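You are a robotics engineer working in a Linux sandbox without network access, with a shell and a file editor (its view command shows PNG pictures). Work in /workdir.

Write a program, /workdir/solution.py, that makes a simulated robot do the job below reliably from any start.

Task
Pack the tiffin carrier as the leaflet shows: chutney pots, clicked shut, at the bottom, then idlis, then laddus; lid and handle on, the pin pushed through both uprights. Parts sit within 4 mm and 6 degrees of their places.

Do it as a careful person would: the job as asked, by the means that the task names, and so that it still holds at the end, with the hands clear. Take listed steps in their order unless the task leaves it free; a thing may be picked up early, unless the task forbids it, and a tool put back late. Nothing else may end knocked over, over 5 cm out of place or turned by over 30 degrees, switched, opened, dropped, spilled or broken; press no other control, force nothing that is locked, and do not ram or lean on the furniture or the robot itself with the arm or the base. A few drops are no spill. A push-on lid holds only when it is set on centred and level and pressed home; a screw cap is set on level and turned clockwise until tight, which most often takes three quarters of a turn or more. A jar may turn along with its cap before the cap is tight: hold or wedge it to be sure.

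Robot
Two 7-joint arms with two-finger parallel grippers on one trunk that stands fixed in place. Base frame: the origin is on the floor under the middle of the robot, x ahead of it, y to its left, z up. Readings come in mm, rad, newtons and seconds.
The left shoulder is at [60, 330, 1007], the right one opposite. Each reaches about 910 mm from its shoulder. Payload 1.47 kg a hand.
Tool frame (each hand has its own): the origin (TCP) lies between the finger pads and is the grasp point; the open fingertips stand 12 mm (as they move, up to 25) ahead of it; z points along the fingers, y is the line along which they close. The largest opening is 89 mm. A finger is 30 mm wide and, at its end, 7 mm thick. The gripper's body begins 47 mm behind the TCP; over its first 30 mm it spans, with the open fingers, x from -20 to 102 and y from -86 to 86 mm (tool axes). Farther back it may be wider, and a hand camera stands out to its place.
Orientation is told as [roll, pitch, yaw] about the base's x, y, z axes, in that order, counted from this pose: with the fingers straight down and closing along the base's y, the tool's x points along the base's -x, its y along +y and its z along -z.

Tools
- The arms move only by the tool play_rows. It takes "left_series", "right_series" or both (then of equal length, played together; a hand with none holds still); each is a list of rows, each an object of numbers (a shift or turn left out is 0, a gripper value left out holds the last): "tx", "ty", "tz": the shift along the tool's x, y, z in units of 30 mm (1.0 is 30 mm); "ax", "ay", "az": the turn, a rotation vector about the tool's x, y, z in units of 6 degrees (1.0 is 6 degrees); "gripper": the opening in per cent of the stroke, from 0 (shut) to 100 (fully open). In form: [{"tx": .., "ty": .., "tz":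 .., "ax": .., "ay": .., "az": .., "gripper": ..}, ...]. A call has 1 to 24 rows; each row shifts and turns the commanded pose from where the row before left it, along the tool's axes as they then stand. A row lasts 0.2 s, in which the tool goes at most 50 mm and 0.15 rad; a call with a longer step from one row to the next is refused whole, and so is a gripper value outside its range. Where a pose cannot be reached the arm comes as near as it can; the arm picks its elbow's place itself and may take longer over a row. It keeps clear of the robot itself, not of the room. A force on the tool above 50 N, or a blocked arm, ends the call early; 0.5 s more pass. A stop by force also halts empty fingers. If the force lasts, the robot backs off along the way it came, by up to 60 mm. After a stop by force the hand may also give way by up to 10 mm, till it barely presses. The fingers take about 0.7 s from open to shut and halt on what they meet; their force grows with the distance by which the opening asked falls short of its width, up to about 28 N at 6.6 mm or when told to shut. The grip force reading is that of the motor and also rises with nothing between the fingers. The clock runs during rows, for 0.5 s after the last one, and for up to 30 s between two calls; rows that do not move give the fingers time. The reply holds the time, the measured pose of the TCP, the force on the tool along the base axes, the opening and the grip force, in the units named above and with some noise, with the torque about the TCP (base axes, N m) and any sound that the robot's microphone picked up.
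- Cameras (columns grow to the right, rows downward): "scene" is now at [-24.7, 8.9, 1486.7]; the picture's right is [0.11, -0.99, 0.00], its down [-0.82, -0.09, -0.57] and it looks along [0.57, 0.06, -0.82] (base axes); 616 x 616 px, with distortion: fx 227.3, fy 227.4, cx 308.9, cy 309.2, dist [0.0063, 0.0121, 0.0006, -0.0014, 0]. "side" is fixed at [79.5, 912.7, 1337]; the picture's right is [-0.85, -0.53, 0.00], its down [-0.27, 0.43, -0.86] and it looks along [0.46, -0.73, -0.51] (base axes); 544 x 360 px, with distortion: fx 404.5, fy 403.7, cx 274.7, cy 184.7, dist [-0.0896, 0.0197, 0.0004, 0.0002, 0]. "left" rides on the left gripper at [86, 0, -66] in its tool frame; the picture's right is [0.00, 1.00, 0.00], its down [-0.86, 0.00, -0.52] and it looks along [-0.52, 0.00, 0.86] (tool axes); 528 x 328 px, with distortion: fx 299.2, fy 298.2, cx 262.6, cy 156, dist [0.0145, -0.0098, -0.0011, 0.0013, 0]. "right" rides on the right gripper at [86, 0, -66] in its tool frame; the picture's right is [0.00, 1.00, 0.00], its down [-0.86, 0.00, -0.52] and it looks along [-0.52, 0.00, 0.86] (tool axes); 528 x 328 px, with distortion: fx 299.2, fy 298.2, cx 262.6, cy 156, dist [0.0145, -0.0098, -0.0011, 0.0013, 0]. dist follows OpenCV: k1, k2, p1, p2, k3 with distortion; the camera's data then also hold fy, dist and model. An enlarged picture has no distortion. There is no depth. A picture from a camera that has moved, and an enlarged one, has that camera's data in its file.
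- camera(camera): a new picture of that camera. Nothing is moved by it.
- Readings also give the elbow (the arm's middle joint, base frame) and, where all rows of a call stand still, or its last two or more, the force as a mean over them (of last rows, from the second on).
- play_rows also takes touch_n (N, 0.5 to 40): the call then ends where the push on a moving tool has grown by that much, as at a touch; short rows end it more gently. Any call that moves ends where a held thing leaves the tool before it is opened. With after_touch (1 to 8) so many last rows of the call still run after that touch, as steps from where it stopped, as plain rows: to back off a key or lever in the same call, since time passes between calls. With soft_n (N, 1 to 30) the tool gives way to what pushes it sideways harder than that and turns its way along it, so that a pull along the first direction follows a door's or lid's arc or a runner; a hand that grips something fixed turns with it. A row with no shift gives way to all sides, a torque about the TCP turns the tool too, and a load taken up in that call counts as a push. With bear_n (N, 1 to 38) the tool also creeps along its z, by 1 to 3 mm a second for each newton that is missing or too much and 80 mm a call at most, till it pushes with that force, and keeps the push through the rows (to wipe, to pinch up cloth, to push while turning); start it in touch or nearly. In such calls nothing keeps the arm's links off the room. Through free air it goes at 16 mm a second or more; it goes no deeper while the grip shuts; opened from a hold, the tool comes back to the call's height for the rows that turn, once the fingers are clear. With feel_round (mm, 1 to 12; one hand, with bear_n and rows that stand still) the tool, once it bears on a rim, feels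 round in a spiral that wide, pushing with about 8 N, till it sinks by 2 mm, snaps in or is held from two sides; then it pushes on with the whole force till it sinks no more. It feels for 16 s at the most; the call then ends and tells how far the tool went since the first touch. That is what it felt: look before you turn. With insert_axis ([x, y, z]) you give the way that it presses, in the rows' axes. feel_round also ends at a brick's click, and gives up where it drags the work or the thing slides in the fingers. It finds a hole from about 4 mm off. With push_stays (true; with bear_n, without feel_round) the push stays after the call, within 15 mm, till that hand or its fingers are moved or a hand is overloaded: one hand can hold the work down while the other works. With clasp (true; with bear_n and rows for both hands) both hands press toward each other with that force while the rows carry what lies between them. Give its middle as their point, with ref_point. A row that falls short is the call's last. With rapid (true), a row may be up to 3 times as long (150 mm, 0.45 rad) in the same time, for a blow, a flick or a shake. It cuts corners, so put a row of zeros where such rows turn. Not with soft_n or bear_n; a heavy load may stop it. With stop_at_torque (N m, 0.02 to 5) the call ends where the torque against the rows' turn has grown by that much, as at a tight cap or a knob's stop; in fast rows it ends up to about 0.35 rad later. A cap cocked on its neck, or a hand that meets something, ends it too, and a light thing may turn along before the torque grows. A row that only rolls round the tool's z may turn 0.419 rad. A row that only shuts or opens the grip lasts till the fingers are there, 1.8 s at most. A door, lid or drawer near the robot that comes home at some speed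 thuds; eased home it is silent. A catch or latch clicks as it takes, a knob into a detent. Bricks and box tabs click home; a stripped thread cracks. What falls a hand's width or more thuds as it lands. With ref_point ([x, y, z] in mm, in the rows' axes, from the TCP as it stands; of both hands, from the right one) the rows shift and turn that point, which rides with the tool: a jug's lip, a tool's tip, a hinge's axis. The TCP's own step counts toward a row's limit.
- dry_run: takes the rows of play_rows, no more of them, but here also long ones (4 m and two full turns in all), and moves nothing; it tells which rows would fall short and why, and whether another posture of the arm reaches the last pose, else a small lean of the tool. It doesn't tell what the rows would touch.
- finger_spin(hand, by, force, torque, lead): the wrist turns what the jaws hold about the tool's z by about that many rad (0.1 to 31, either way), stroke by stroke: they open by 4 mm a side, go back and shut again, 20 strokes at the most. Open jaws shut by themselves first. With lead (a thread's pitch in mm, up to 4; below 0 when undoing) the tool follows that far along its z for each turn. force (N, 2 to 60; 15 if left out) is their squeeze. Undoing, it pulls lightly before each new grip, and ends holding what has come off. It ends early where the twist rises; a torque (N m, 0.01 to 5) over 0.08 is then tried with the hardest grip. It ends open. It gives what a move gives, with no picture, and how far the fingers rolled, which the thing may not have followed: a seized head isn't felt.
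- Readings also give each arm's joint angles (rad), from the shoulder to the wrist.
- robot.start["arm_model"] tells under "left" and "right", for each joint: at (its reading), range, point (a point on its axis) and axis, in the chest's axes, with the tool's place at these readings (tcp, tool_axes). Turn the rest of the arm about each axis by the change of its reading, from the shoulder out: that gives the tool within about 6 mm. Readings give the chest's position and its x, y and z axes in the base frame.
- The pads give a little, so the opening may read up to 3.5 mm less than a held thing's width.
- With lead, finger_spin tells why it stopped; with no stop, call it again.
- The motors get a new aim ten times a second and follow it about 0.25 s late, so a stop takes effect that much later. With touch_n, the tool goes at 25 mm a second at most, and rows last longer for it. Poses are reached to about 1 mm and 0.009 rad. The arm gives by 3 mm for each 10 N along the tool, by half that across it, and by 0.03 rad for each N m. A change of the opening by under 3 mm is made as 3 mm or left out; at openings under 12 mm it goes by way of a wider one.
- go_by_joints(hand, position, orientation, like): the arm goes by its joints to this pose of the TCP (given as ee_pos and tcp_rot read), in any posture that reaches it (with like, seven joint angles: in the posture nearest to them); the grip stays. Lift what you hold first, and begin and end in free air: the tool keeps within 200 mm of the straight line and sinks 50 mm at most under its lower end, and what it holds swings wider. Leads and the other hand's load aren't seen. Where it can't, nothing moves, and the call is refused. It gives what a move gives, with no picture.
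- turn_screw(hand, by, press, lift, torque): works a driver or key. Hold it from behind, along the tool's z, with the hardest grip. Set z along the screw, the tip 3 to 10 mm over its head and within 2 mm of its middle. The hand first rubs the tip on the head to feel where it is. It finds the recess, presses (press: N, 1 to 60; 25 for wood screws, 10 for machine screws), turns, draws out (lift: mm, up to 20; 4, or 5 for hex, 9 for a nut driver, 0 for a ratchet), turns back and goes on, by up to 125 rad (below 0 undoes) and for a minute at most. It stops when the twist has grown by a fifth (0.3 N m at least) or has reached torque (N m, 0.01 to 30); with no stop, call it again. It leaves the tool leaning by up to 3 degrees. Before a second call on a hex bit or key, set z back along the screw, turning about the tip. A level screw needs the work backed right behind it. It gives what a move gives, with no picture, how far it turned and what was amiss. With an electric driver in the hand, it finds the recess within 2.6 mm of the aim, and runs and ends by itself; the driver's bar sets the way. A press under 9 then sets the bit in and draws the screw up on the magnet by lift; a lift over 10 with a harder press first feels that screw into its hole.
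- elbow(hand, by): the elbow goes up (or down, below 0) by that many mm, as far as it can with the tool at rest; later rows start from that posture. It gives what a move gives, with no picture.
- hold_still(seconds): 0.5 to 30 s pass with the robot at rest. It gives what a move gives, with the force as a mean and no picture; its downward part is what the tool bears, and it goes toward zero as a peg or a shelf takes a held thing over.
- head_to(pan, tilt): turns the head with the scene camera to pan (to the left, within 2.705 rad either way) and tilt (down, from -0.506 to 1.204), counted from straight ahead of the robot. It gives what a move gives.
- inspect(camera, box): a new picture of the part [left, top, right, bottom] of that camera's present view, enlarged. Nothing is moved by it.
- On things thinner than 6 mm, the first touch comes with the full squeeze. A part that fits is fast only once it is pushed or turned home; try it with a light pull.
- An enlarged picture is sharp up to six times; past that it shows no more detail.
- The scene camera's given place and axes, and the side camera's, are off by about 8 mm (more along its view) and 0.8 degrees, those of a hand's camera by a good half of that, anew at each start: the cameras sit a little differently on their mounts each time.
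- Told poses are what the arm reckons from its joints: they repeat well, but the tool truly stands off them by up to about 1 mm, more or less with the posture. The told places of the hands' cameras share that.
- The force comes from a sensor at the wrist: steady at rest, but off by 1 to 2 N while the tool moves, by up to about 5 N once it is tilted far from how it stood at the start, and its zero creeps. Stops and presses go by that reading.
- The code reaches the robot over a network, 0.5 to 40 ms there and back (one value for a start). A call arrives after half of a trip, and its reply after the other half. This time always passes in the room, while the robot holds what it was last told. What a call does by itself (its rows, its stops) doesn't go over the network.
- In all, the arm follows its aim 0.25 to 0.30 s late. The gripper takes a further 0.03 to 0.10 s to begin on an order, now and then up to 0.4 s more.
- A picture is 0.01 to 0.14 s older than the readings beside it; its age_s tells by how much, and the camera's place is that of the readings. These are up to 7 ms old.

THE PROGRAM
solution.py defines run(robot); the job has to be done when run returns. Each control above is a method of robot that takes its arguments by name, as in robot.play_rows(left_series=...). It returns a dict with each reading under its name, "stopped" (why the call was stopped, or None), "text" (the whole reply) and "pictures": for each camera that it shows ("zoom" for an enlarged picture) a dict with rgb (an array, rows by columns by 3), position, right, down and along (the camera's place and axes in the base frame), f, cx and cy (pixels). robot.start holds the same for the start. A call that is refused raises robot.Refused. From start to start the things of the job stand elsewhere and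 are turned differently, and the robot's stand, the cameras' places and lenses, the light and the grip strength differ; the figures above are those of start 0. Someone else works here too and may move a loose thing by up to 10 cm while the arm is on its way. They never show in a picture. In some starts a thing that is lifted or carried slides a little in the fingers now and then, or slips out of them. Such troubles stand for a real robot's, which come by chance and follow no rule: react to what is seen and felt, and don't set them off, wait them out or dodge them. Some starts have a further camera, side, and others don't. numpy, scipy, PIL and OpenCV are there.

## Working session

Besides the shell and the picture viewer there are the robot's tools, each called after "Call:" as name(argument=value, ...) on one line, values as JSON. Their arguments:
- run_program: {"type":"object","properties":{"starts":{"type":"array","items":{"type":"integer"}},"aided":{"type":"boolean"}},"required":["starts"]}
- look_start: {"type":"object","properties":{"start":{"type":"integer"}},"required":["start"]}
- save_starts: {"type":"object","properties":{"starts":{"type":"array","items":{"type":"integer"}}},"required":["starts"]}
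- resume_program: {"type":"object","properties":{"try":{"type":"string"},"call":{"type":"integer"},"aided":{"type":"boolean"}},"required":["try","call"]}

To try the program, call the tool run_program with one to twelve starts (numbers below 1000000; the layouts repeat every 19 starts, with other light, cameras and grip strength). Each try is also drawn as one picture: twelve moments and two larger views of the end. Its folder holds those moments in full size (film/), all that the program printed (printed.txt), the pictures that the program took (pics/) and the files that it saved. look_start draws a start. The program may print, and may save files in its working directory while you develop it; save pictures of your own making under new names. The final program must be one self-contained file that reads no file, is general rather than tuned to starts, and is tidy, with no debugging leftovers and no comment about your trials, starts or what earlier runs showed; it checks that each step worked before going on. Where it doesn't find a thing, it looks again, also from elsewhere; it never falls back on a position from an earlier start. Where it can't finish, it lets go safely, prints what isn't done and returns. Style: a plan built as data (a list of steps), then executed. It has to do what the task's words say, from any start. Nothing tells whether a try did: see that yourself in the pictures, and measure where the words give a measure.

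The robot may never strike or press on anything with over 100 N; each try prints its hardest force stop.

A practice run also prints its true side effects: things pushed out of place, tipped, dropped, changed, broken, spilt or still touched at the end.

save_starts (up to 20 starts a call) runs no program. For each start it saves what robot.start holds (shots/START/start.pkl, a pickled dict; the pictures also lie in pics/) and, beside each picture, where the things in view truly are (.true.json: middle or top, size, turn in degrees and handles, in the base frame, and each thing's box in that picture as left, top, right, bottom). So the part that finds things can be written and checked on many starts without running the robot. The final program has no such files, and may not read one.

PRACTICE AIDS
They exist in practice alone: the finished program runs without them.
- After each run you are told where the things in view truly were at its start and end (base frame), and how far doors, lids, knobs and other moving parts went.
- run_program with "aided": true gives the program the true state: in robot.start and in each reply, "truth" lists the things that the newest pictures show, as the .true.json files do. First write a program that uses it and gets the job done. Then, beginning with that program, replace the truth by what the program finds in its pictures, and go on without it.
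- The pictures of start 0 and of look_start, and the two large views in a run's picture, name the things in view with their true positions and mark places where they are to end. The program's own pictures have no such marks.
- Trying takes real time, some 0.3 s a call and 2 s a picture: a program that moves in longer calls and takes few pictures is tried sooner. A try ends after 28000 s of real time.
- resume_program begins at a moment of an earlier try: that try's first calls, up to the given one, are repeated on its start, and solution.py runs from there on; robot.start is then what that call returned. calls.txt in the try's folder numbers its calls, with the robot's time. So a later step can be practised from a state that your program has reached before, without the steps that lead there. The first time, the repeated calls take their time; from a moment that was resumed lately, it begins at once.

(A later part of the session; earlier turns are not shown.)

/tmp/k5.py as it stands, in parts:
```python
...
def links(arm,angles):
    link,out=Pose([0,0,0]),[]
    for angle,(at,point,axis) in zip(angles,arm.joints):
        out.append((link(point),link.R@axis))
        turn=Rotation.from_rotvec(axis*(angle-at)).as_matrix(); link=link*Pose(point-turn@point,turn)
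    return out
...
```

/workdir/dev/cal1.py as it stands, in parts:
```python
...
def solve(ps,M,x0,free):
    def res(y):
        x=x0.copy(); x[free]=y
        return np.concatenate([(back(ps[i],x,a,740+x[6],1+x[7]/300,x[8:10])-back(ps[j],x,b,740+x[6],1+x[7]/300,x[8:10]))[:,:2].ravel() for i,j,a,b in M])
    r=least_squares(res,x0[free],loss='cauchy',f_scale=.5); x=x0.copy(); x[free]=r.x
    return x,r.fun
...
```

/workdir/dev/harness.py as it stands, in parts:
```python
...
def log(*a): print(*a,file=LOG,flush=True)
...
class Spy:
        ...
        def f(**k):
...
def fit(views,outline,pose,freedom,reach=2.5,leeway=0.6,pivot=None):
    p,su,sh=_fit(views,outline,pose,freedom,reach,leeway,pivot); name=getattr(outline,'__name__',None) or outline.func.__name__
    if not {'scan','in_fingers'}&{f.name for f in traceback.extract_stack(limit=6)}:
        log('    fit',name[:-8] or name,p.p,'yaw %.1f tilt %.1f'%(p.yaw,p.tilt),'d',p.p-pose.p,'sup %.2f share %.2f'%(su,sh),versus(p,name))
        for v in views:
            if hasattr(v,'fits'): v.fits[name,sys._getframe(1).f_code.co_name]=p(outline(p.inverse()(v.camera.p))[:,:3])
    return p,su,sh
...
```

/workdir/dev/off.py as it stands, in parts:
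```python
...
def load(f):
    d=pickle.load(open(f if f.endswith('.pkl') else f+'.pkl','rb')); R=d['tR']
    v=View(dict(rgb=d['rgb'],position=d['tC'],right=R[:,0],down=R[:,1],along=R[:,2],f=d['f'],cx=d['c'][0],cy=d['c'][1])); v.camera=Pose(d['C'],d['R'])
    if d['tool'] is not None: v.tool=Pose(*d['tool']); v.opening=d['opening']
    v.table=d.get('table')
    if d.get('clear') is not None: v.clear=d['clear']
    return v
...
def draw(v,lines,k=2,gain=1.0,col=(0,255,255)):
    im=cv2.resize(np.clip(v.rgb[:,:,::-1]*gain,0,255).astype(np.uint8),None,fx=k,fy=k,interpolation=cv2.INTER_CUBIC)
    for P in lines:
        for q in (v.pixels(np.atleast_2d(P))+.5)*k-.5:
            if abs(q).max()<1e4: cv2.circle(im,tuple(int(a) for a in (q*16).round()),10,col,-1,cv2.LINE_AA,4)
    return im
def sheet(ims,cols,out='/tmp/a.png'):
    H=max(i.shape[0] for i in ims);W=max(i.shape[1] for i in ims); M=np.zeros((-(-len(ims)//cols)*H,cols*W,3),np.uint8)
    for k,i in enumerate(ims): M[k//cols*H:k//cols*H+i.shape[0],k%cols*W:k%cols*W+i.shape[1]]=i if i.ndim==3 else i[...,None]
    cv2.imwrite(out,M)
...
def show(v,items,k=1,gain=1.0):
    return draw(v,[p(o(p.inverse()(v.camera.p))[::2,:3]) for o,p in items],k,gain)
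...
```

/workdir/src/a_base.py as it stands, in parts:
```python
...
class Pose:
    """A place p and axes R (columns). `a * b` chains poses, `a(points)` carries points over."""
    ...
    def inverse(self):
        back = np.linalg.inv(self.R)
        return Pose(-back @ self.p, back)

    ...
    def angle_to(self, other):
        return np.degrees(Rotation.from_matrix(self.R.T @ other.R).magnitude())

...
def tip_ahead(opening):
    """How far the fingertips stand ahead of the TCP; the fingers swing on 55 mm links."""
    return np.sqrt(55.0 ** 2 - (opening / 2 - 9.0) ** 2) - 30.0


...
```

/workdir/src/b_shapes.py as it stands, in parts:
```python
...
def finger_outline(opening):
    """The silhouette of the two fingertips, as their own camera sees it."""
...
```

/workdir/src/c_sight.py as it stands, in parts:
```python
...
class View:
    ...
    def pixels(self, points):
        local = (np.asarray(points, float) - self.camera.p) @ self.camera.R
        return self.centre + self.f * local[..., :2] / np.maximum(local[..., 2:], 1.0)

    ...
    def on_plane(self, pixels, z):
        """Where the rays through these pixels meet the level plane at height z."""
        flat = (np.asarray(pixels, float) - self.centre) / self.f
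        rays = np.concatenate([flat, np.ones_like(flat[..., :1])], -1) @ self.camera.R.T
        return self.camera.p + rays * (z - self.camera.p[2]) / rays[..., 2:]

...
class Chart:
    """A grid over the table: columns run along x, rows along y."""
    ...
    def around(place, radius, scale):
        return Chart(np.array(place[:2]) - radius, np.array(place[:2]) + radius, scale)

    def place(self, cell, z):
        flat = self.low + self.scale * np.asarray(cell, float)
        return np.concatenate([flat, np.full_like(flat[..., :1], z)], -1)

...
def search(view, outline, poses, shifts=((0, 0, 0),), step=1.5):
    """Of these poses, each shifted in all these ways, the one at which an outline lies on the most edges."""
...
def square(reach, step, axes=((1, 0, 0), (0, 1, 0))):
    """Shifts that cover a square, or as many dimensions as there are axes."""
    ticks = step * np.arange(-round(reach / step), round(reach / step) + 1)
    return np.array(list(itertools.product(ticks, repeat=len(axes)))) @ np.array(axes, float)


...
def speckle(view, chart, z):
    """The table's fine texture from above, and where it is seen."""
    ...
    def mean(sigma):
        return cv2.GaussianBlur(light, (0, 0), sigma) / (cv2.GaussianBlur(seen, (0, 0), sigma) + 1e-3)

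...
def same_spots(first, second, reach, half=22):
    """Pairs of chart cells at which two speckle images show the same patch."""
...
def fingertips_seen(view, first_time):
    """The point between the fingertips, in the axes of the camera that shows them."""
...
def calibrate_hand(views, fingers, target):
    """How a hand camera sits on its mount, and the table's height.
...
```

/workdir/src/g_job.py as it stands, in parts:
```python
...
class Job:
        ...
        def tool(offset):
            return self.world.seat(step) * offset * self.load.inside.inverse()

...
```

```bash
cd /workdir && grep -E "fit outline|TROUBLE" runs/050_start74/log.txt; cat dev/harness.py; cat dev/off.py; cat dev/vw.py
```

```text
    fit outline [ 371.   199.9 1000.3] yaw -120.0 tilt 0.2 d [ 0.7  0.9 -0.8] sup 0.89 share 1.00 
    fit outline [374.2 199.3 999. ] yaw -120.0 tilt 0.2 d [-0.2 -0.7 -0.3] sup 0.38 share 1.00 
!!! TROUBLE a hand camera does not show its fingers clearly
    fit outline [ 401.2  393.5 1000.7] yaw 120.2 tilt 0.2 d [ 0.5 -1.  -0.8] sup 0.93 share 1.00 
    fit outline [399.  390.9 999.4] yaw 120.2 tilt 0.2 d [-0.6  0.3 -0.3] sup 0.32 share 1.00 
!!! TROUBLE a hand camera does not show its fingers clearly
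    fit outline [ 422.1  199.  1000.3] yaw -120.0 tilt 0.1 d [ 0.  -0.2 -1.6] sup 0.93 share 1.00 
    fit outline [425.3 198.4 999.1] yaw -120.0 tilt 0.1 d [-0.1 -0.6 -0.2] sup 0.42 share 1.00 
!!! TROUBLE a hand camera does not show its fingers clearly
    fit outline [ 376.8  393.4 1000.2] yaw 120.2 tilt 0.6 d [ 0.5 -1.  -0.8] sup 0.92 share 1.00 
    fit outline [374.5 390.8 999. ] yaw 120.2 tilt 0.6 d [-0.6  0.4 -0.3] sup 0.33 share 1.00 
!!! TROUBLE a hand camera does not show its fingers clearly
    fit outline [ 396.4  199.2 1000.6] yaw -119.8 tilt 0.2 d [ 0.  -0.2 -1.6] sup 0.92 share 1.00 
    fit outline [399.6 198.6 999.2] yaw -119.8 tilt 0.2 d [-0.1 -0.7 -0.4] sup 0.32 share 1.00 
!!! TROUBLE a hand camera does not show its fingers clearly
    fit outline [ 426.9  392.7 1000.8] yaw 119.9 tilt 0.3 d [-0.1  0.1 -1.6] sup 0.91 share 1.00 
    fit outline [424.7 390.2 999.7] yaw 119.9 tilt 0.3 d [-0.5  0.4 -0.2] sup 0.48 share 1.00 
!!! TROUBLE a hand camera does not show its fingers clearly
    fit outline [ 372.   199.3 1000.3] yaw -120.0 tilt 0.3 d [ 0.7  0.9 -0.8] sup 0.90 share 1.00 
    fit outline [375.2 198.7 998.8] yaw -120.0 tilt 0.3 d [-0.1 -0.7 -0.4] sup 0.33 share 1.00 
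!!! TROUBLE a hand camera does not show its fingers clearly
    fit outline [ 401.4  393.9 1000.7] yaw 120.0 tilt 0.2 d [ 0.5 -1.  -0.8] sup 0.94 share 1.00 
    fit outline [399.2 391.5 999.3] yaw 120.0 tilt 0.2 d [-0.5  0.4 -0.4] sup 0.36 share 1.00 
!!! TROUBLE a hand camera does not show its fingers clearly

# ======== development only ========
import re,pickle,time,sys,os,traceback
np.set_printoptions(precision=1,suppress=True,linewidth=200)
LOG=open('log.txt','w'); VIEWS=[]; STATE={}; KIN=[]
def log(*a): print(*a,file=LOG,flush=True)
def dump(name,v):
    pickle.dump(dict(rgb=v.rgb.astype(np.uint8),C=v.camera.p,R=v.camera.R,tC=v.told.p,tR=v.told.R,f=v.f,c=v.centre,tool=(v.tool.p,v.tool.R) if v.tool is not None else None,opening=v.opening,table=v.table,clear=v.clear,fits=getattr(v,'fits',{}),world=getattr(v,'world',None),truth=getattr(v,'truth',None),args=getattr(v,'args',None)),open(name+'.pkl','wb'))
def snap(job): return [(t.kind,t.pose.p.copy(),t.pose.R.copy(),t.packed) for t in job.world.things] if job.world else None
def flush():
    os.makedirs('v',exist_ok=True)
    for v in VIEWS: dump('v/%03d'%v.n,v)
    del VIEWS[:]; pickle.dump(dict(calls=KIN,start={k:v for k,v in STATE['job'].eyes.robot.start.items() if k!='pictures'}),open('kin.pkl','wb'))
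class Spy:
    def __init__(s,r): s.r=r; s.start=r.start; s.Refused=r.Refused; s.n=0; s.truth=None; s.t=0
    def __getattr__(s,name):
        def f(**k):
            s.n+=1; r=getattr(s.r,name)(**k); s.t=r.get('t',s.t)
            if 'truth' in r: s.truth=r['truth']
            t=[l[:75] for l in r['text'].split('\n') if not l.startswith(('left_','right_','chest','head','t:','left joints','right joints','hardest press','stops so far'))]
            t=[re.sub(r'\((left|right) hand\): |the force on the tool changed by as much.*','',l) for l in t]
            h='left' if 'left_series' in k or k.get('hand')=='left' else 'right' if 'right_series' in k or k.get('hand')=='right' else None
            o={a:b for a,b in k.items() if 'series' not in a}
            if h: KIN.append(dict(n=s.n,name=name,h=h,rows=k.get(h+'_series'),q=r[h+'_joint angles'],elbow=r[h+'_elbow'],p=r[h+'_ee_pos'],rot=r[h+'_tcp_rot'],stopped=r['stopped']))
            if h: log(s.n,name[:4],h[0],len(k.get(h+'_series',[])),o or '','t',r['t'],np.array(r[h+'_ee_pos']),np.degrees(r[h+'_tcp_rot'])[::-1],'F',np.array(r[h+'_force']),'w',r[h+'_width'],r[h+'_gripper_force'],'E%d,%d,%d'%tuple(r[h+'_elbow']),t or '')
            elif name=='hold_still': log(s.n,'hold',r['left_force'],r['left_gripper_force'],r['right_force'],r['right_gripper_force'],t or '')
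            elif name!='inspect': log(s.n,name,o)
            return r
        return f
_take=Eyes.take
def take(s,camera,box=None,**k):
    v=_take(s,camera,box,**k); v.n=s.robot.n; v.fits={}; v.truth=s.robot.truth; v.world=snap(STATE['job']); VIEWS.append(v); log(v.n,'PIC',camera); return v
Eyes.take=take
_bh=Eyes.by_hand
def bh(s,arm,*a,**k):
    v=_bh(s,arm,*a,**k); log(v.n,'PIC aim',v.tool.p-arm.aim.p); return v
Eyes.by_hand=bh
_fit=fit
def versus(p,name):
    T=STATE['job'].eyes.robot.truth
    if not T: return ''
    T=T['things'] if isinstance(T,dict) else T; q=p([74.5,0,0]) if name[:3] in('pin','sha') else p.p
    t=min(T,key=lambda t:np.linalg.norm(np.array([*t['centre'][:2],t['foot_top_z'][0]])-q)); e=q-[*t['centre'][:2],t['foot_top_z'][0]]
    return f"ERR {t['name'].split()[-1]} {e} {wrap(p.yaw-t['yaw'],180):.0f} tilt {t['tilt']}" if np.linalg.norm(e)<25 else ''
def fit(views,outline,pose,freedom,reach=2.5,leeway=0.6,pivot=None):
    p,su,sh=_fit(views,outline,pose,freedom,reach,leeway,pivot); name=getattr(outline,'__name__',None) or outline.func.__name__
    if not {'scan','in_fingers'}&{f.name for f in traceback.extract_stack(limit=6)}:
        log('    fit',name[:-8] or name,p.p,'yaw %.1f tilt %.1f'%(p.yaw,p.tilt),'d',p.p-pose.p,'sup %.2f share %.2f'%(su,sh),versus(p,name))
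        for v in views:
            if hasattr(v,'fits'): v.fits[name,sys._getframe(1).f_code.co_name]=p(outline(p.inverse()(v.camera.p))[:,:3])
    return p,su,sh
_if=in_fingers
def in_fingers(view,kind,pose,pivot):
    p,su=_if(view,kind,pose,pivot); view.fits[kind+'_held','']=p(OUTLINES[kind](p.inverse()(view.camera.p))[:,:3])
    view.args=dict(kind=kind,pose=(pose.p,pose.R),pivot=(pivot.p,pivot.R),out=(p.p,p.R))
    log('    held',kind,'moved',pivot.R.T@(p.p-pose.p),'turn',np.degrees(pivot.R.T@Rotation.from_matrix(p.R@pose.R.T).as_rotvec()),'sure %.2f'%su,versus(p,kind),'WAS',versus(pose,kind)[4:]); return p,su
_ck=Job._near_seat
def ck(s,step):
    r=_ck(s,step); thing=s.placed[step]
    T=s.eyes.robot.truth; w=s.world; seat=w.seat(step)
    msg=['  CHECK' if step is STATE['step'] else '  check',step.name,'seen',seat.inverse()(thing.pose.p)]
    if T:
        T=T['things'] if isinstance(T,dict) else T; F=[t for t in T if 'frame' in t['name']]; q=thing.pose([74.5,0,0]) if step.kind=='pin' else thing.pose.p
        at=lambda t:np.array([*t['centre'][:2],t['foot_top_z'][0]]); t=min(T,key=lambda t:np.linalg.norm(at(t)-q))
        if F:
            f=standing(at(F[0]),w.frame.pose.yaw+wrap(F[0]['yaw']-w.frame.pose.yaw,180)); msg+=['TRUE',(f*step.spot).inverse()(at(t)),'yaw %.1f'%wrap(t['yaw']-f.yaw,180),'tilt',t['tilt']]
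    log(*msg,'' if r else 'FAR'); return r
Job._near_seat=ck
_feel=Arm.feel
def feel(s,*a,**k):
    r=_feel(s,*a,**k); log('    short %.1f'%r); return r
Arm.feel=feel
_pm=plan_move
def plan_move(world,arms,thing,place,failed=()):
    t=time.process_time(); m=_pm(world,arms,thing,place,failed)
    log('  plan',thing.kind,thing.pose.p,m and (m.arm.side,tool_angles(thing.pose*m.grasp),tool_angles(place*m.spin*m.grasp),round(m.cost,1)),round(time.process_time()-t,1),'s'); return m
Plan=plan_move
_co=attempt
def attempt(job,step,after_trouble):
    STATE['job']=job; STATE['step']=step; r=job.eyes.robot; k=ALL.index(step); log('=====',k,step.name,'try',job.tries[step],'call',r.n,'t',r.t,'cpu',round(time.process_time()))
    if job.world and not job.tries[step]: pickle.dump(dict(things=snap(job),shut=[t.shut for t in job.world.things],placed={ALL.index(a):job.world.things.index(b) for a,b in job.placed.items()},top=job.world.top,mounting={k:(m.p,m.R) for k,m in job.eyes.mounting.items()},tint=job.eyes.tint,head=(job.eyes.head.p,job.eyes.head.R),lenses={k:{a:(np.zeros(np.shape(b),bool) if a=='rgb' else b) for a,b in l.items()} for k,l in job.eyes.lenses.items()},call=r.n,arms=[(a.shoulder,a.sense) for a in job.arms]),open('state%02d.pkl'%k,'wb'))
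    try: return _co(job,step,after_trouble)
    finally: flush()
_hv=Job._hover
def hv(s,arm,*a,**k):
    d=s.load and DROP.pop(s.load.thing.kind,None)
    if d is not None and d!='over': arm.go(arm.within_reach(arm.aim.raised(d))); log('DROP'); arm.grip(arm.width+25,wait=3); arm.grip(0,wait=3); raise Trouble('dropped on purpose')
    _hv(s,arm,*a,**k)
    if d=='over': log('DROP'); arm.grip(arm.width+25,wait=3); arm.grip(0,wait=3); raise Trouble('dropped on purpose')
Job._hover=lambda s,arm,*a,**k: hv(s,arm,*a,**k) if s.load and s.load.thing.kind in DROP else _hv(s,arm,*a,**k)
ALL=list(PLAN); FAULTS=(Trouble,)
_ti=Trouble.__init__
def ti(s,*a): _ti(s,*a); log('!!! TROUBLE',*a)
Trouble.__init__=ti
_run=run
def run(robot):
    robot=Spy(robot)
    if not RESUME:
        if STOP: del PLAN[STOP:]
        return _run(robot)
    job=Job(robot); d=pickle.load(open(RESUME,'rb')); k=int(RESUME[-6:-4])
    job.world=World(d['top']); job.world.things=[Thing(a,Pose(p,R),b) for a,p,R,b in d['things']]
    job.eyes.mounting={c:Pose(*m) for c,m in d['mounting'].items()}; job.eyes.tint=d['tint']; job.eyes.head=Pose(*d['head']); job.eyes.lenses=d['lenses']
    for t,b in zip(job.world.things,d.get('shut') or [t.kind=='pot' and k>8 for t in job.world.things]): t.shut=b
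    for t in job.world.things: t.checked=t.packed
    job.arms[1].ledge=np.array([d['top'][:,1].min(),TABLE_HEIGHT+WALL_HEIGHT])
    job.placed={ALL[a]:job.world.things[b] for a,b in d.get('placed',{}).items()}; job.done=set(ALL[:k])
    if 'lost' in DROP: job.lost_at=np.array(DROP['lost'],float); job.tries[ALL[k]]=1; STATE['job']=job; job.recover()
    print([s.name for s in carry_out(job,PLAN[:STOP or None])])
import sys,pickle,glob,json; sys.path.insert(0,'/workdir')
exec(''.join(open(f).read() for f in sorted(glob.glob('/workdir/src/*.py')))+open('/workdir/dev/dbg.py').read())
def load(f):
    d=pickle.load(open(f if f.endswith('.pkl') else f+'.pkl','rb')); R=d['tR']
    v=View(dict(rgb=d['rgb'],position=d['tC'],right=R[:,0],down=R[:,1],along=R[:,2],f=d['f'],cx=d['c'][0],cy=d['c'][1])); v.camera=Pose(d['C'],d['R'])
    if d['tool'] is not None: v.tool=Pose(*d['tool']); v.opening=d['opening']
    v.table=d.get('table')
    if d.get('clear') is not None: v.clear=d['clear']
    return v
def startview(i,c):
    p=pickle.load(open(f'/workdir/shots/{i}/start.pkl','rb'))['pictures'][c]
    K=np.array([[p['f'],0,p['cx']],[0,p['fy'],p['cy']],[0,0,1]]); K2=K.copy(); K2[1,1]=p['f']
    return View(dict(p,rgb=cv2.undistort(p['rgb'],K,p['dist'],None,K2)))
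def draw(v,lines,k=2,gain=1.0,col=(0,255,255)):
    im=cv2.resize(np.clip(v.rgb[:,:,::-1]*gain,0,255).astype(np.uint8),None,fx=k,fy=k,interpolation=cv2.INTER_CUBIC)
    for P in lines:
        for q in (v.pixels(np.atleast_2d(P))+.5)*k-.5:
            if abs(q).max()<1e4: cv2.circle(im,tuple(int(a) for a in (q*16).round()),10,col,-1,cv2.LINE_AA,4)
    return im
def sheet(ims,cols,out='/tmp/a.png'):
    H=max(i.shape[0] for i in ims);W=max(i.shape[1] for i in ims); M=np.zeros((-(-len(ims)//cols)*H,cols*W,3),np.uint8)
    for k,i in enumerate(ims): M[k//cols*H:k//cols*H+i.shape[0],k%cols*W:k%cols*W+i.shape[1]]=i if i.ndim==3 else i[...,None]
    cv2.imwrite(out,M)
def label(im,t):
    im=np.ascontiguousarray(im); cv2.putText(im,str(t),(3,14),0,0.5,(0,255,255),1); return im
def gradn(v,P,Tn,sig=0.8):
    if not hasattr(v,'_g'):
        L=cv2.GaussianBlur(np.log(v.rgb+10),(0,0),sig); v._g=(cv2.Sobel(L,-1,1,0)/8,cv2.Sobel(L,-1,0,1)/8)
    a=v.pixels(P); t=v.pixels(P+Tn)-a; t/=np.linalg.norm(t,axis=-1,keepdims=True); a=a.astype(np.float32)
    gx,gy=(cv2.remap(g,a[...,0],a[...,1],cv2.INTER_LINEAR) for g in v._g)
    return np.sqrt(((gx*t[...,1:]-gy*t[...,:1])**2).mean(-1))
def rzmap(vs,c,rs,zs):
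    th=np.radians(np.arange(0,360,3)); out=np.zeros((len(zs),len(rs)))
    for i,z in enumerate(zs):
        P=np.stack([c[0]+np.outer(rs,np.cos(th)),c[1]+np.outer(rs,np.sin(th)),np.full((len(rs),len(th)),z)],-1); T=np.stack([-np.sin(th),np.cos(th),0*th],-1)*.1
        out[i]=sum(np.tanh(gradn(v,P,T)/.05).mean(1) for v in vs)/len(vs)
    return out
def plane(v,O,ax,ay,w,h,k,gain=1.5,step=5):
    O,ax,ay=map(np.array,(O,ax,ay)); U,V=np.meshgrid(np.arange(w[0],w[1],1/k),np.arange(h[0],h[1],1/k))
    uv=v.pixels(O+U[...,None]*ax+V[...,None]*ay).astype(np.float32)
    im=np.clip(cv2.remap(v.rgb,uv[...,0],uv[...,1],cv2.INTER_CUBIC)[:,:,::-1]*gain,0,255).astype(np.uint8).copy()
    for a in range(int(np.ceil(w[0]/step))*step,int(w[1]),step):
        x=int((a-w[0])*k); cv2.putText(im,str(a),(x-8,im.shape[0]-3),0,.35,(0,255,255))
        for b in range(int(np.ceil(h[0]/step))*step,int(h[1]),step): cv2.circle(im,(x,int((b-h[0])*k)),1,(0,255,255),-1)
    for b in range(int(np.ceil(h[0]/step))*step,int(h[1]),step): cv2.putText(im,str(b),(0,int((b-h[0])*k)+4),0,.35,(0,255,255))
    return im

def show(v,items,k=1,gain=1.0):
    return draw(v,[p(o(p.inverse()(v.camera.p))[::2,:3]) for o,p in items],k,gain)
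SETS=sorted(glob.glob('/workdir/runs/013_*'))+['/workdir/runs/012_start22']
import os
NAMES={'frame':'frame','tin':'tin','pot':'pot','idli':'idli','laddu':'laddu','lid':'lid','handle':'handle','pin':'pin'}
def truths(things):
    out=[]
    for t in things:
        k=[n for n in NAMES if n in t['name'].split()]
        if not k: continue
        k=k[0]; c=np.array([*t['centre'][:2],t['foot_top_z'][0]],float); y=t['yaw']
        if k=='pin': y=y-90; c[2]=t['centre'][2]
        out.append((k,standing(c,y)))
    return out
def calview(d,name,side,cal):
    v=load(f'{d}/{name}'); p,R,z,col=cal[d,side]; v.camera=v.told*Pose(p,R); v.table=col; return v
def hide_fingers(v):
    v.hide([v.tool(block(*b,100)) for b in finger_boxes(v.opening)])
exec(open('/workdir/dev/off.py').read())
# vw.py cols scale run:n run:n ...   (n with trailing r = raw)
ims=[]; run=None
for a in sys.argv[3:]:
    if ':' in a: run,a=a.split(':')
    raw=a.endswith('r'); f=f'/workdir/runs/{run}/v/{int(a.rstrip("r")):03d}.pkl'; v=load(f); d=pickle.load(open(f,'rb'))
    g=min(2.5,200/np.percentile(v.rgb,97)); k=float(sys.argv[2])
    im=draw(v,[] if raw else [P[::2] for P in d['fits'].values()],k,g)
    if not raw:
        m=cv2.resize(v.clear,im.shape[1::-1],interpolation=0); im[cv2.morphologyEx(m,cv2.MORPH_GRADIENT,np.ones((2,2)))>0]=(255,0,255)
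    ims.append(label(im,run[-2:]+':'+a))
sheet(ims,int(sys.argv[1])); print(ims[0].shape)
```

```bash
cd /workdir && cat > /tmp/c1.py <<'E'
exec(open('/workdir/dev/off.py').read())
np.set_printoptions(precision=2,suppress=True)
d='/workdir/runs/050_start74/v/'
views=[load(d+'%03d'%n) for n in (13,18,21,24,27,30)]; fingers=load(d+'015')
print([v.table for v in views][0])
for v in views+[fingers]: print(v.told.inverse().R@v.camera.R.T[0], (v.told.inverse()*v.camera).p, (v.told.inverse()*v.camera).angle_to(Pose([0,0,0])))
ims=[draw(v,[],1) for v in views]
o=finger_outline(fingers.opening)
ims.append(show(fingers,[(o,fingers.tool)],1))
sheet(ims,3)
E
python /tmp/c1.py
```

```text
[-0.22 -0.07  4.84]
[1.   0.04 0.01] [-0.65  0.31  1.86] 2.2432006477444384
[1.   0.04 0.01] [-0.65  0.31  1.86] 2.2432006477444406
[1.   0.04 0.01] [-0.65  0.31  1.86] 2.2432006477444593
[1.   0.04 0.01] [-0.65  0.31  1.86] 2.2432006477444615
[1.   0.04 0.01] [-0.65  0.31  1.86] 2.2432006477444277
[1.   0.04 0.01] [-0.65  0.31  1.86] 2.2432006477444353
[1.   0.04 0.01] [-0.65  0.31  1.86] 2.2432006477444384
```

View /tmp/a.png

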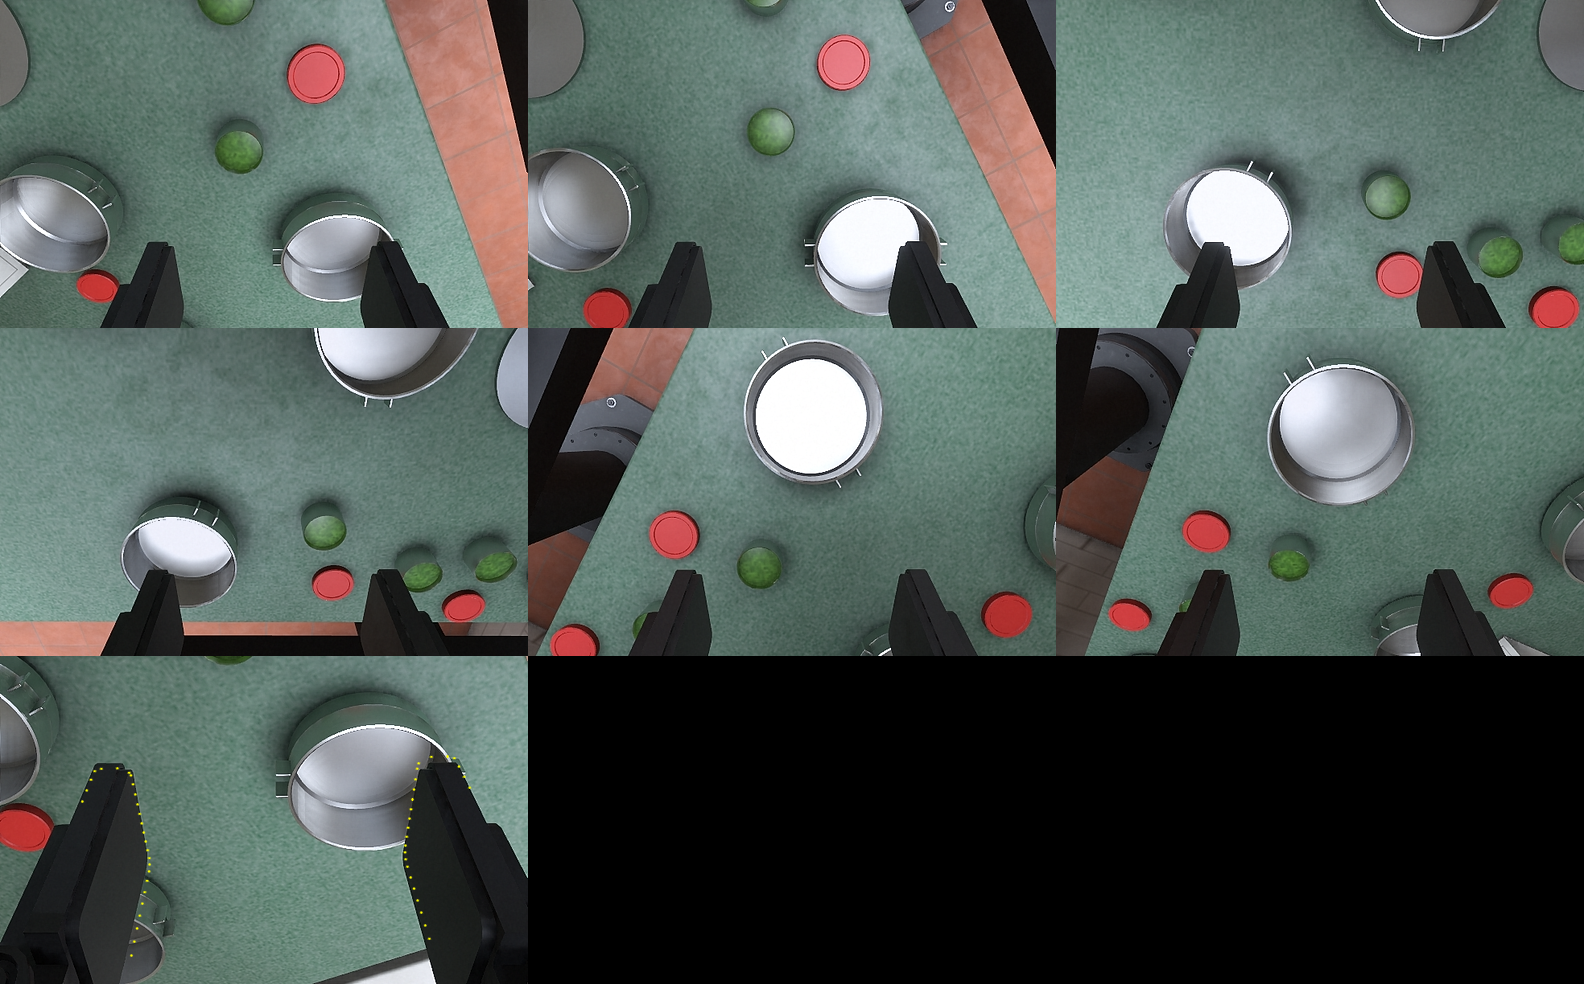

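```bash
cd /workdir && cat > /tmp/c2.py <<'E'
exec(open('/workdir/dev/off.py').read())
import re
np.set_printoptions(precision=2,suppress=True,linewidth=200)
def sets(run):
    L=open(run+'/log.txt').read().split('\n'); out=[]; cur=[]
    for l in L:
        m=re.match(r'(\d+) PIC (left|right)$',l)
        if m: cur.append((int(m[1]),m[2]))
        if len(cur)==7: out.append(cur); cur=[]
        if l.startswith('===== 1') or len(out)==2: break
    return out
def prep(run,s):
    vs=[load(run+'/v/%03d'%n) for n,_ in s]
    for v in vs: v.camera=v.told
    fingers=vs.pop(1)
    # target: where optical axes meet
    A=sum(np.eye(3)-np.outer(v.told.R[:,2],v.told.R[:,2]) for v in vs); b=sum((np.eye(3)-np.outer(v.told.R[:,2],v.told.R[:,2]))@v.told.p for v in vs)
    t=np.linalg.solve(A,b); t[2]=740
    return vs,fingers,t
if __name__=='__main__':
  for run in sorted(glob.glob('/workdir/runs/'+sys.argv[1])):
    for s in sets(run):
        vs,fingers,t=prep(run,s)
        o=finger_outline(fingers.opening)
        pose=search(fingers,o,[fingers.tool],square(15,1.5,fingers.camera.R.T*[[1],[1],[2]]))
        pv=Pose(pose([0,0,tip_ahead(fingers.opening)]),fingers.camera.R)
        p2,su,_=fit([fingers],o,pose,(20,20,20,0,0,3),1.5,0.3,pv)
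        r=Rotation.from_matrix(fingers.camera.R.T@p2.R@pose.R.T@fingers.camera.R).as_rotvec(degrees=True)
        _al=align; res=[]
        def align(*a,**k):
            v=_al(*a,**k); res.append(v); return v
        try: calibrate_hand(vs,fingers,t); e=''
        except Trouble as x: e=str(x)
        align=_al
        print(run[-11:],s[0][1],'fing roll %.2f sup %.2f'%(-r[2],su),[(np.degrees(v[:3]/300),round(v[3],1)) for v in res],e,flush=True)
E
python /tmp/c2.py '050*'
```

```text
050_start57 left fing roll 0.51 sup 0.95 [(array([-0.26,  0.02,  0.61]), np.float64(-0.3)), (array([-0.26, -0.  ,  0.65]), np.float64(-0.3))] 
050_start57 right fing roll -0.18 sup 0.95 [(array([ 0.05,  0.18, -0.18]), np.float64(0.5)), (array([ 0.05,  0.2 , -0.26]), np.float64(0.5))] 
050_start58 left fing roll 0.32 sup 0.97 [(array([0.55, 0.01, 0.19]), np.float64(-0.2)), (array([ 0.52, -0.  ,  0.25]), np.float64(-0.3))] 
050_start58 right fing roll -0.09 sup 0.96 [(array([-0.15, -0.01, -0.42]), np.float64(-0.2)), (array([-0.13,  0.  , -0.41]), np.float64(-0.2))] 
050_start63 left fing roll 0.24 sup 0.94 [(array([-0.07,  0.34,  0.34]), np.float64(0.8)), (array([-0.08,  0.32,  0.33]), np.float64(0.9))] 
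050_start63 right fing roll -0.26 sup 0.94 [(array([ 0.16,  0.29, -0.37]), np.float64(0.3)), (array([ 0.15,  0.31, -0.37]), np.float64(0.1))] 
050_start71 left fing roll -0.11 sup 0.96 [(array([-0.47,  0.45, -0.11]), np.float64(-0.3)), (array([-0.45,  0.46, -0.14]), np.float64(-0.3))] 
050_start71 right fing roll -0.21 sup 0.96 [(array([-0.39,  0.15, -0.4 ]), np.float64(0.2)), (array([-0.39,  0.16, -0.39]), np.float64(0.2))] 
050_start72 left fing roll -0.15 sup 0.97 [(array([ 0.1 , -0.05, -0.29]), np.float64(0.7)), (array([ 0.08, -0.05, -0.16]), np.float64(0.7))] 
050_start72 right fing roll 0.17 sup 0.96 [(array([-0.37,  0.17, -0.08]), np.float64(0.3)), (array([-0.36,  0.17, -0.06]), np.float64(0.2))] 
050_start74 left fing roll 0.11 sup 0.90 [(array([-0.28, -0.55,  2.12]), np.float64(0.0))] a hand camera does not show its fingers clearly
050_start74 left fing roll 0.13 sup 0.92 [(array([-0.27, -0.59,  2.75]), np.float64(-0.1))] a hand camera does not show its fingers clearly
050_start75 left fing roll -0.12 sup 0.98 [(array([-0.03, -0.02,  0.2 ]), np.float64(0.3)), (array([-0.02, -0.03,  0.22]), np.float64(0.3))] 
050_start75 right fing roll -0.02 sup 0.88 [(array([-0.43,  0.3 , -0.11]), np.float64(0.3)), (array([-0.43,  0.32, -0.22]), np.float64(0.4))] 
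050_start78 left fing roll 0.04 sup 0.98 [(array([ 0.16,  0.13, -0.08]), np.float64(0.3)), (array([ 0.16,  0.13, -0.08]), np.float64(0.3))] 
050_start78 right fing roll 0.31 sup 0.97 [(array([-0.1 ,  0.15,  0.16]), np.float64(0.2)), (array([-0.11,  0.15,  0.18]), np.float64(0.3))] 
050_start79 left fing roll 0.28 sup 0.98 [(array([-0.04,  0.09,  0.56]), np.float64(-0.7)), (array([-0.02,  0.07,  0.59]), np.float64(-0.6))] 
050_start79 right fing roll -0.16 sup 0.89 [(array([ 0.26,  0.47, -0.09]), np.float64(0.0)), (array([ 0.25,  0.49, -0.13]), np.float64(0.0))] 
050_start81 left fing roll -0.09 sup 0.99 [(array([ 0.2 , -0.03, -0.19]), np.float64(0.2)), (array([ 0.2 , -0.03, -0.13]), np.float64(0.2))] 
050_start81 right fing roll -0.24 sup 0.85 [(array([-0.33, -0.45, -0.14]), np.float64(0.9)), (array([-0.33, -0.44, -0.18]), np.float64(0.9))] 
050_start83 left fing roll -0.14 sup 0.93 [(array([-0.76,  0.04,  0.  ]), np.float64(-0.3)), (array([-0.73,  0.04, -0.03]), np.float64(-0.2))] 
050_start83 right fing roll -0.12 sup 0.93 [(array([ 0.08,  0.09, -0.33]), np.float64(0.6)), (array([ 0.08,  0.1 , -0.31]), np.float64(0.6))] 
050_start85 left fing roll -0.17 sup 0.92 [(array([ 0.46,  0.19, -0.69]), np.float64(0.3)), (array([ 0.46,  0.21, -0.6 ]), np.float64(0.4))] 
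050_start85 right fing roll -0.06 sup 0.91 [(array([-0.53,  0.16,  0.07]), np.float64(-0.3)), (array([-0.51,  0.16,  0.07]), np.float64(-0.2))] 
```

```bash
cd /workdir && cat > /tmp/c3.py <<'E'
__name__='x'; exec(open('/tmp/c2.py').read())
def study(run,s):
    vs,fingers,t=prep(run,s)
    calibrate_try=True
    try: calibrate_hand(vs,fingers,t)
    except Trouble: pass
    chart=Chart.around(t,260,1.15); tex={v:speckle(v,chart,740.) for v in vs}; links=[]
    for a,b in itertools.combinations(vs,2):
        sp=chart.place(same_spots(tex[a],tex[b],6),740.)
        if len(sp)>3: links.append((a,b,a.pixels(sp[:,0]),b.pixels(sp[:,1])))
    print(run[-11:],s[0][1],'links',[(vs.index(a),vs.index(b),len(h)) for a,b,h,_ in links])
    base=vs[0].told.inverse()*vs[0].camera; f0=vs[0].f
    for v in vs+[fingers]: v.camera=v.told
    truly=fingers.told.inverse()(fingers.tool([0,0,tip_ahead(fingers.opening)])); seen=fingertips_seen(fingers,True)
    def mis(x,free):
        full=np.zeros(8); full[free]=x
        turn=Rotation.from_rotvec(full[:3],degrees=True).as_matrix()
        for v in vs: v.camera=v.told*Pose(truly-turn@seen+[full[5],full[6],full[7]],turn); v.f=f0*(1+full[4]/100)
        return np.concatenate([(a.on_plane(h,740+full[3])-b.on_plane(th,740+full[3]))[:,:2].ravel() for a,b,h,th in links])
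    for free in ([0,1,3],[0,1,2,3],[0,1,3,4],[0,1,2,3,4],[0,1,3,5,6],[0,1,2,3,5,6]):
        r=least_squares(mis,np.zeros(len(free)),args=(free,),loss='cauchy',f_scale=0.7)
        print('   ',free,r.x,'med %.3f'%np.median(np.abs(r.fun)),'cost %.1f'%r.cost)
    return vs,links,mis
for run in ['/workdir/runs/050_start74','/workdir/runs/050_start85']:
    for s in sets(run): study(run,s)
E
python /tmp/c3.py; cat runs/050_start74/pics/000_left.json; cat runs/050_start74/pics/016_zoom.json;  cat runs/050_start85/pics/000_left.json
```

```text
050_start74 left links [(0, 1, 36), (0, 2, 36), (0, 3, 31), (0, 4, 25), (0, 5, 30), (1, 2, 32), (1, 3, 27), (1, 4, 21), (1, 5, 24), (2, 3, 52), (2, 4, 31), (2, 5, 34), (3, 4, 29), (3, 5, 30), (4, 5, 34)]
    [0, 1, 3] [-0.29 -0.29  0.3 ] med 0.731 cost 243.0
    [0, 1, 2, 3] [-0.28 -0.54  2.01  0.05] med 0.702 cost 221.9
    [0, 1, 3, 4] [-0.28 -0.26  0.13  2.55] med 0.713 cost 239.7
    [0, 1, 2, 3, 4] [-0.26 -0.52  2.01 -0.14  2.16] med 0.693 cost 219.6
    [0, 1, 3, 5, 6] [-0.67 -0.16  0.08 -0.61 -1.84] med 0.707 cost 236.8
    [0, 1, 2, 3, 5, 6] [-0.7  -0.9   2.21 -0.26  1.64 -2.02] med 0.684 cost 214.2
050_start74 left links [(0, 1, 40), (0, 2, 34), (0, 3, 35), (0, 4, 27), (0, 5, 34), (1, 2, 33), (1, 3, 33), (1, 4, 24), (1, 5, 29), (2, 3, 55), (2, 4, 29), (2, 5, 34), (3, 4, 30), (3, 5, 35), (4, 5, 39)]
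    [0, 1, 3] [-0.3  -0.22  0.25] med 0.920 cost 274.7
    [0, 1, 2, 3] [-0.28 -0.54  2.31 -0.02] med 0.795 cost 248.8
    [0, 1, 3, 4] [-0.3  -0.18  0.11  2.62] med 0.916 cost 269.3
    [0, 1, 2, 3, 4] [-0.27 -0.52  2.28 -0.18  1.74] med 0.787 cost 246.7
    [0, 1, 3, 5, 6] [-0.18 -0.12  0.26 -0.49  0.57] med 0.910 cost 274.0
    [0, 1, 2, 3, 5, 6] [-0.28 -1.2   2.95  0.11  2.96  0.1 ] med 0.764 cost 243.4
050_start85 left links [(0, 1, 31), (0, 2, 30), (0, 3, 29), (0, 4, 30), (0, 5, 29), (1, 2, 27), (1, 3, 27), (1, 4, 24), (1, 5, 25), (2, 3, 36), (2, 4, 28), (2, 5, 29), (3, 4, 26), (3, 5, 26), (4, 5, 34)]
    [0, 1, 3] [0.45 0.1  0.35] med 0.232 cost 41.3
    [0, 1, 2, 3] [ 0.45  0.17 -0.56  0.32] med 0.212 cost 37.4
    [0, 1, 3, 4] [ 0.45  0.11  0.37 -0.24] med 0.228 cost 41.2
    [0, 1, 2, 3, 4] [ 0.46  0.17 -0.56  0.33 -0.1 ] med 0.214 cost 37.3
    [0, 1, 3, 5, 6] [ 0.27 -0.03  0.31  0.67 -0.89] med 0.216 cost 35.7
    [0, 1, 2, 3, 5, 6] [ 0.28  0.17 -0.52  0.29 -0.01 -0.85] med 0.212 cost 33.7
050_start85 right links [(0, 1, 10), (0, 2, 11), (0, 3, 12), (0, 4, 11), (0, 5, 12), (1, 2, 9), (1, 3, 10), (1, 4, 8), (1, 5, 9), (2, 3, 24), (2, 4, 12), (2, 5, 12), (3, 4, 14), (3, 5, 13), (4, 5, 14)]
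    [0, 1, 3] [-0.53  0.17 -0.28] med 0.199 cost 9.8
    [0, 1, 2, 3] [-0.53  0.16  0.09 -0.28] med 0.192 cost 9.7
    [0, 1, 3, 4] [-0.53  0.18 -0.28 -0.3 ] med 0.198 cost 9.6
    [0, 1, 2, 3, 4] [-0.53  0.17  0.07 -0.28 -0.28] med 0.198 cost 9.6
    [0, 1, 3, 5, 6] [-0.6   0.13 -0.35  0.2  -0.39] med 0.174 cost 8.9
    [0, 1, 2, 3, 5, 6] [-0.6   0.09  0.13 -0.34  0.32 -0.37] med 0.173 cost 8.8
{"position": [322.4, 216.6, 1162.3], "right": [0.0041, 1.0, 0.0087], "down": [0.8553, -0.008, 0.5182], "along": [0.5182, 0.0053, -0.8553], "f": 299.2, "cx": 262.6, "cy": 156.0, "fy": 298.2, "dist": [0.0145, -0.0098, -0.0011, 0.0013, 0], "model": "radial", "age_s": 0.12}{"position": [331.0, 124.4, 1065.0], "right": [-0.8661, 0.5, 0.0009], "down": [0.4291, 0.7422, 0.5147], "along": [0.2566, 0.4461, -0.8573], "f": 359.8, "cx": 263.1, "cy": 187.2, "age_s": 0.127}{"position": [345.1, 166.6, 1103.0], "right": [0.0013, 1.0, -0.0007], "down": [0.8562, -0.0007, 0.5166], "along": [0.5166, -0.0012, -0.8562], "f": 299.2, "cx": 262.6, "cy": 156.0, "fy": 298.2, "dist": [0.0145, -0.0098, -0.0011, 0.0013, 0], "model": "radial", "age_s": 0.044}
```

```bash
cd /workdir && cat >> /tmp/c3.py <<'E'
print('------ per view')
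for run in ['/workdir/runs/050_start74','/workdir/runs/050_start85','/workdir/runs/050_start79']:
  for s in sets(run):
    vs,links,mis=study(run,s)
    r=least_squares(mis,np.zeros(3),args=([0,1,3],),loss='cauchy',f_scale=0.7); mis(r.x,[0,1,3]); z=740+r.x[2]
    P=[(vs.index(a),vs.index(b),a.on_plane(h,z)[:,:2],b.on_plane(th,z)[:,:2]) for a,b,h,th in links]; c=np.vstack([p[2] for p in P]).mean(0)
    def m2(x):
        x=x.reshape(6,4); f=lambda i,p:p+x[i,:2]+np.radians(x[i,2])*(p-c)[:,::-1]*[-1,1]+x[i,3]/100*(p-c)
        return np.concatenate([(f(i,p)-f(j,q)).ravel() for i,j,p,q in P]+[0.3*x.ravel()])
    r=least_squares(m2,np.zeros(24),loss='cauchy',f_scale=0.7); print(r.x.reshape(6,4).T,np.median(np.abs(r.fun)))
E
python /tmp/c3.py | sed -n '/------/,$p' | grep -v '^    \['; sed -n 1,60p runs/050_start74/calls.txt | cut -c1-200
```

```text
------ per view
050_start74 left links [(0, 1, 36), (0, 2, 36), (0, 3, 31), (0, 4, 25), (0, 5, 30), (1, 2, 32), (1, 3, 27), (1, 4, 21), (1, 5, 24), (2, 3, 52), (2, 4, 31), (2, 5, 34), (3, 4, 29), (3, 5, 30), (4, 5, 34)]
[[-1.72  0.27 -0.05 -0.14 -0.13  2.2 ]
 [-0.07 -0.1   0.59 -0.2   0.1  -0.29]
 [ 0.13  0.12  0.02 -0.16  0.08  0.2 ]
 [-1.27 -0.71 -0.71 -0.68 -0.78 -0.13]] 0.1044953985237953
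050_start74 left links [(0, 1, 40), (0, 2, 34), (0, 3, 35), (0, 4, 27), (0, 5, 34), (1, 2, 33), (1, 3, 33), (1, 4, 24), (1, 5, 29), (2, 3, 55), (2, 4, 29), (2, 5, 34), (3, 4, 30), (3, 5, 35), (4, 5, 39)]
[[ 1.72 -0.54 -0.08  0.19  0.39 -1.6 ]
 [-0.28 -0.11 -0.32  0.9   0.04 -0.14]
 [ 0.18  0.08 -0.15  0.02  0.13  0.12]
 [-0.3  -0.91 -0.79 -0.85 -0.82 -1.35]] 0.12018406159796768
050_start85 left links [(0, 1, 31), (0, 2, 30), (0, 3, 29), (0, 4, 30), (0, 5, 29), (1, 2, 27), (1, 3, 27), (1, 4, 24), (1, 5, 25), (2, 3, 36), (2, 4, 28), (2, 5, 29), (3, 4, 26), (3, 5, 26), (4, 5, 34)]
[[ 0.4  -0.18 -0.01  0.21 -0.17 -0.24]
 [ 0.23  0.05 -0.18 -0.15  0.01  0.04]
 [-0.01 -0.01 -0.02  0.04  0.01  0.  ]
 [-0.22 -0.28 -0.29 -0.44 -0.37 -0.4 ]] 0.08869985863753982
050_start85 right links [(0, 1, 10), (0, 2, 11), (0, 3, 12), (0, 4, 11), (0, 5, 12), (1, 2, 9), (1, 3, 10), (1, 4, 8), (1, 5, 9), (2, 3, 24), (2, 4, 12), (2, 5, 12), (3, 4, 14), (3, 5, 13), (4, 5, 14)]
[[-0.17  0.07 -0.03  0.24 -0.04 -0.06]
 [-0.15 -0.02 -0.18  0.16  0.22 -0.03]
 [ 0.02 -0.01  0.01  0.01 -0.02 -0.01]
 [-0.   -0.08 -0.13 -0.09 -0.01 -0.06]] 0.055287503058004006
050_start79 left links [(0, 1, 43), (0, 2, 27), (0, 3, 24), (0, 4, 23), (0, 5, 26), (1, 2, 25), (1, 3, 24), (1, 4, 22), (1, 5, 24), (2, 3, 31), (2, 4, 20), (2, 5, 21), (3, 4, 16), (3, 5, 19), (4, 5, 38)]
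[[ 0.53 -0.22 -0.53  0.18  0.27 -0.24]
 [ 0.45 -0.21 -0.12  0.27 -0.31 -0.07]
 [-0.02  0.03 -0.04 -0.01  0.02 -0.01]
 [-0.45 -0.4  -0.12 -0.25 -0.29 -0.31]] 0.09228827279628149
050_start79 right links [(0, 1, 41), (0, 2, 36), (0, 3, 32), (0, 4, 34), (0, 5, 37), (1, 2, 34), (1, 3, 31), (1, 4, 30), (1, 5, 32), (2, 3, 45), (2, 4, 34), (2, 5, 35), (3, 4, 32), (3, 5, 32), (4, 5, 39)]
[[ 0.02 -0.14  0.06 -0.15  0.08  0.12]
 [ 0.14  0.06 -0.13 -0.08 -0.16  0.16]
 [ 0.03  0.01  0.05  0.01 -0.02 -0.03]
 [-0.32 -0.33 -0.29 -0.25 -0.27 -0.19]] 0.06228770063586353
1 1.4 s play_rows
2 4.1 s go_by_joints
3 8.5 s play_rows
4 12.9 s play_rows
5 14.0 s head_to
6 15.5 s hold_still
7 15.5 s inspect
8 15.6 s inspect
9 15.6 s inspect
10 15.7 s inspect
11 18.6 s play_rows
12 19.6 s hold_still
13 19.6 s inspect
14 20.6 s hold_still
15 20.7 s inspect
16 22.3 s play_rows
17 23.3 s hold_still
18 23.3 s inspect
19 27.7 s play_rows
20 28.8 s hold_still
21 28.8 s inspect
22 30.4 s play_rows
23 31.4 s hold_still
24 31.4 s inspect
25 35.8 s play_rows
26 36.9 s hold_still
27 36.9 s inspect
28 38.5 s play_rows
29 39.5 s hold_still
30 39.5 s inspect
31 43.1 s play_rows
32 43.1 s inspect
33 43.1 s inspect
34 43.2 s inspect
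35 45.9 s play_rows
36 46.9 s hold_still
37 47.0 s inspect
38 48.0 s hold_still
39 48.0 s inspect
40 49.6 s play_rows
41 50.6 s hold_still
42 50.6 s inspect
43 55.1 s play_rows
44 56.1 s hold_still
45 56.1 s inspect
46 57.9 s play_rows
47 58.9 s hold_still
48 58.9 s inspect
49 63.1 s play_rows
50 64.2 s hold_still
51 64.2 s inspect
52 65.8 s play_rows
53 66.8 s hold_still
54 66.8 s inspect
55 70.2 s play_rows
56 70.3 s inspect
57 70.3 s inspect
58 70.3 s inspect
59 73.1 s play_rows
60 74.1 s hold_still
```

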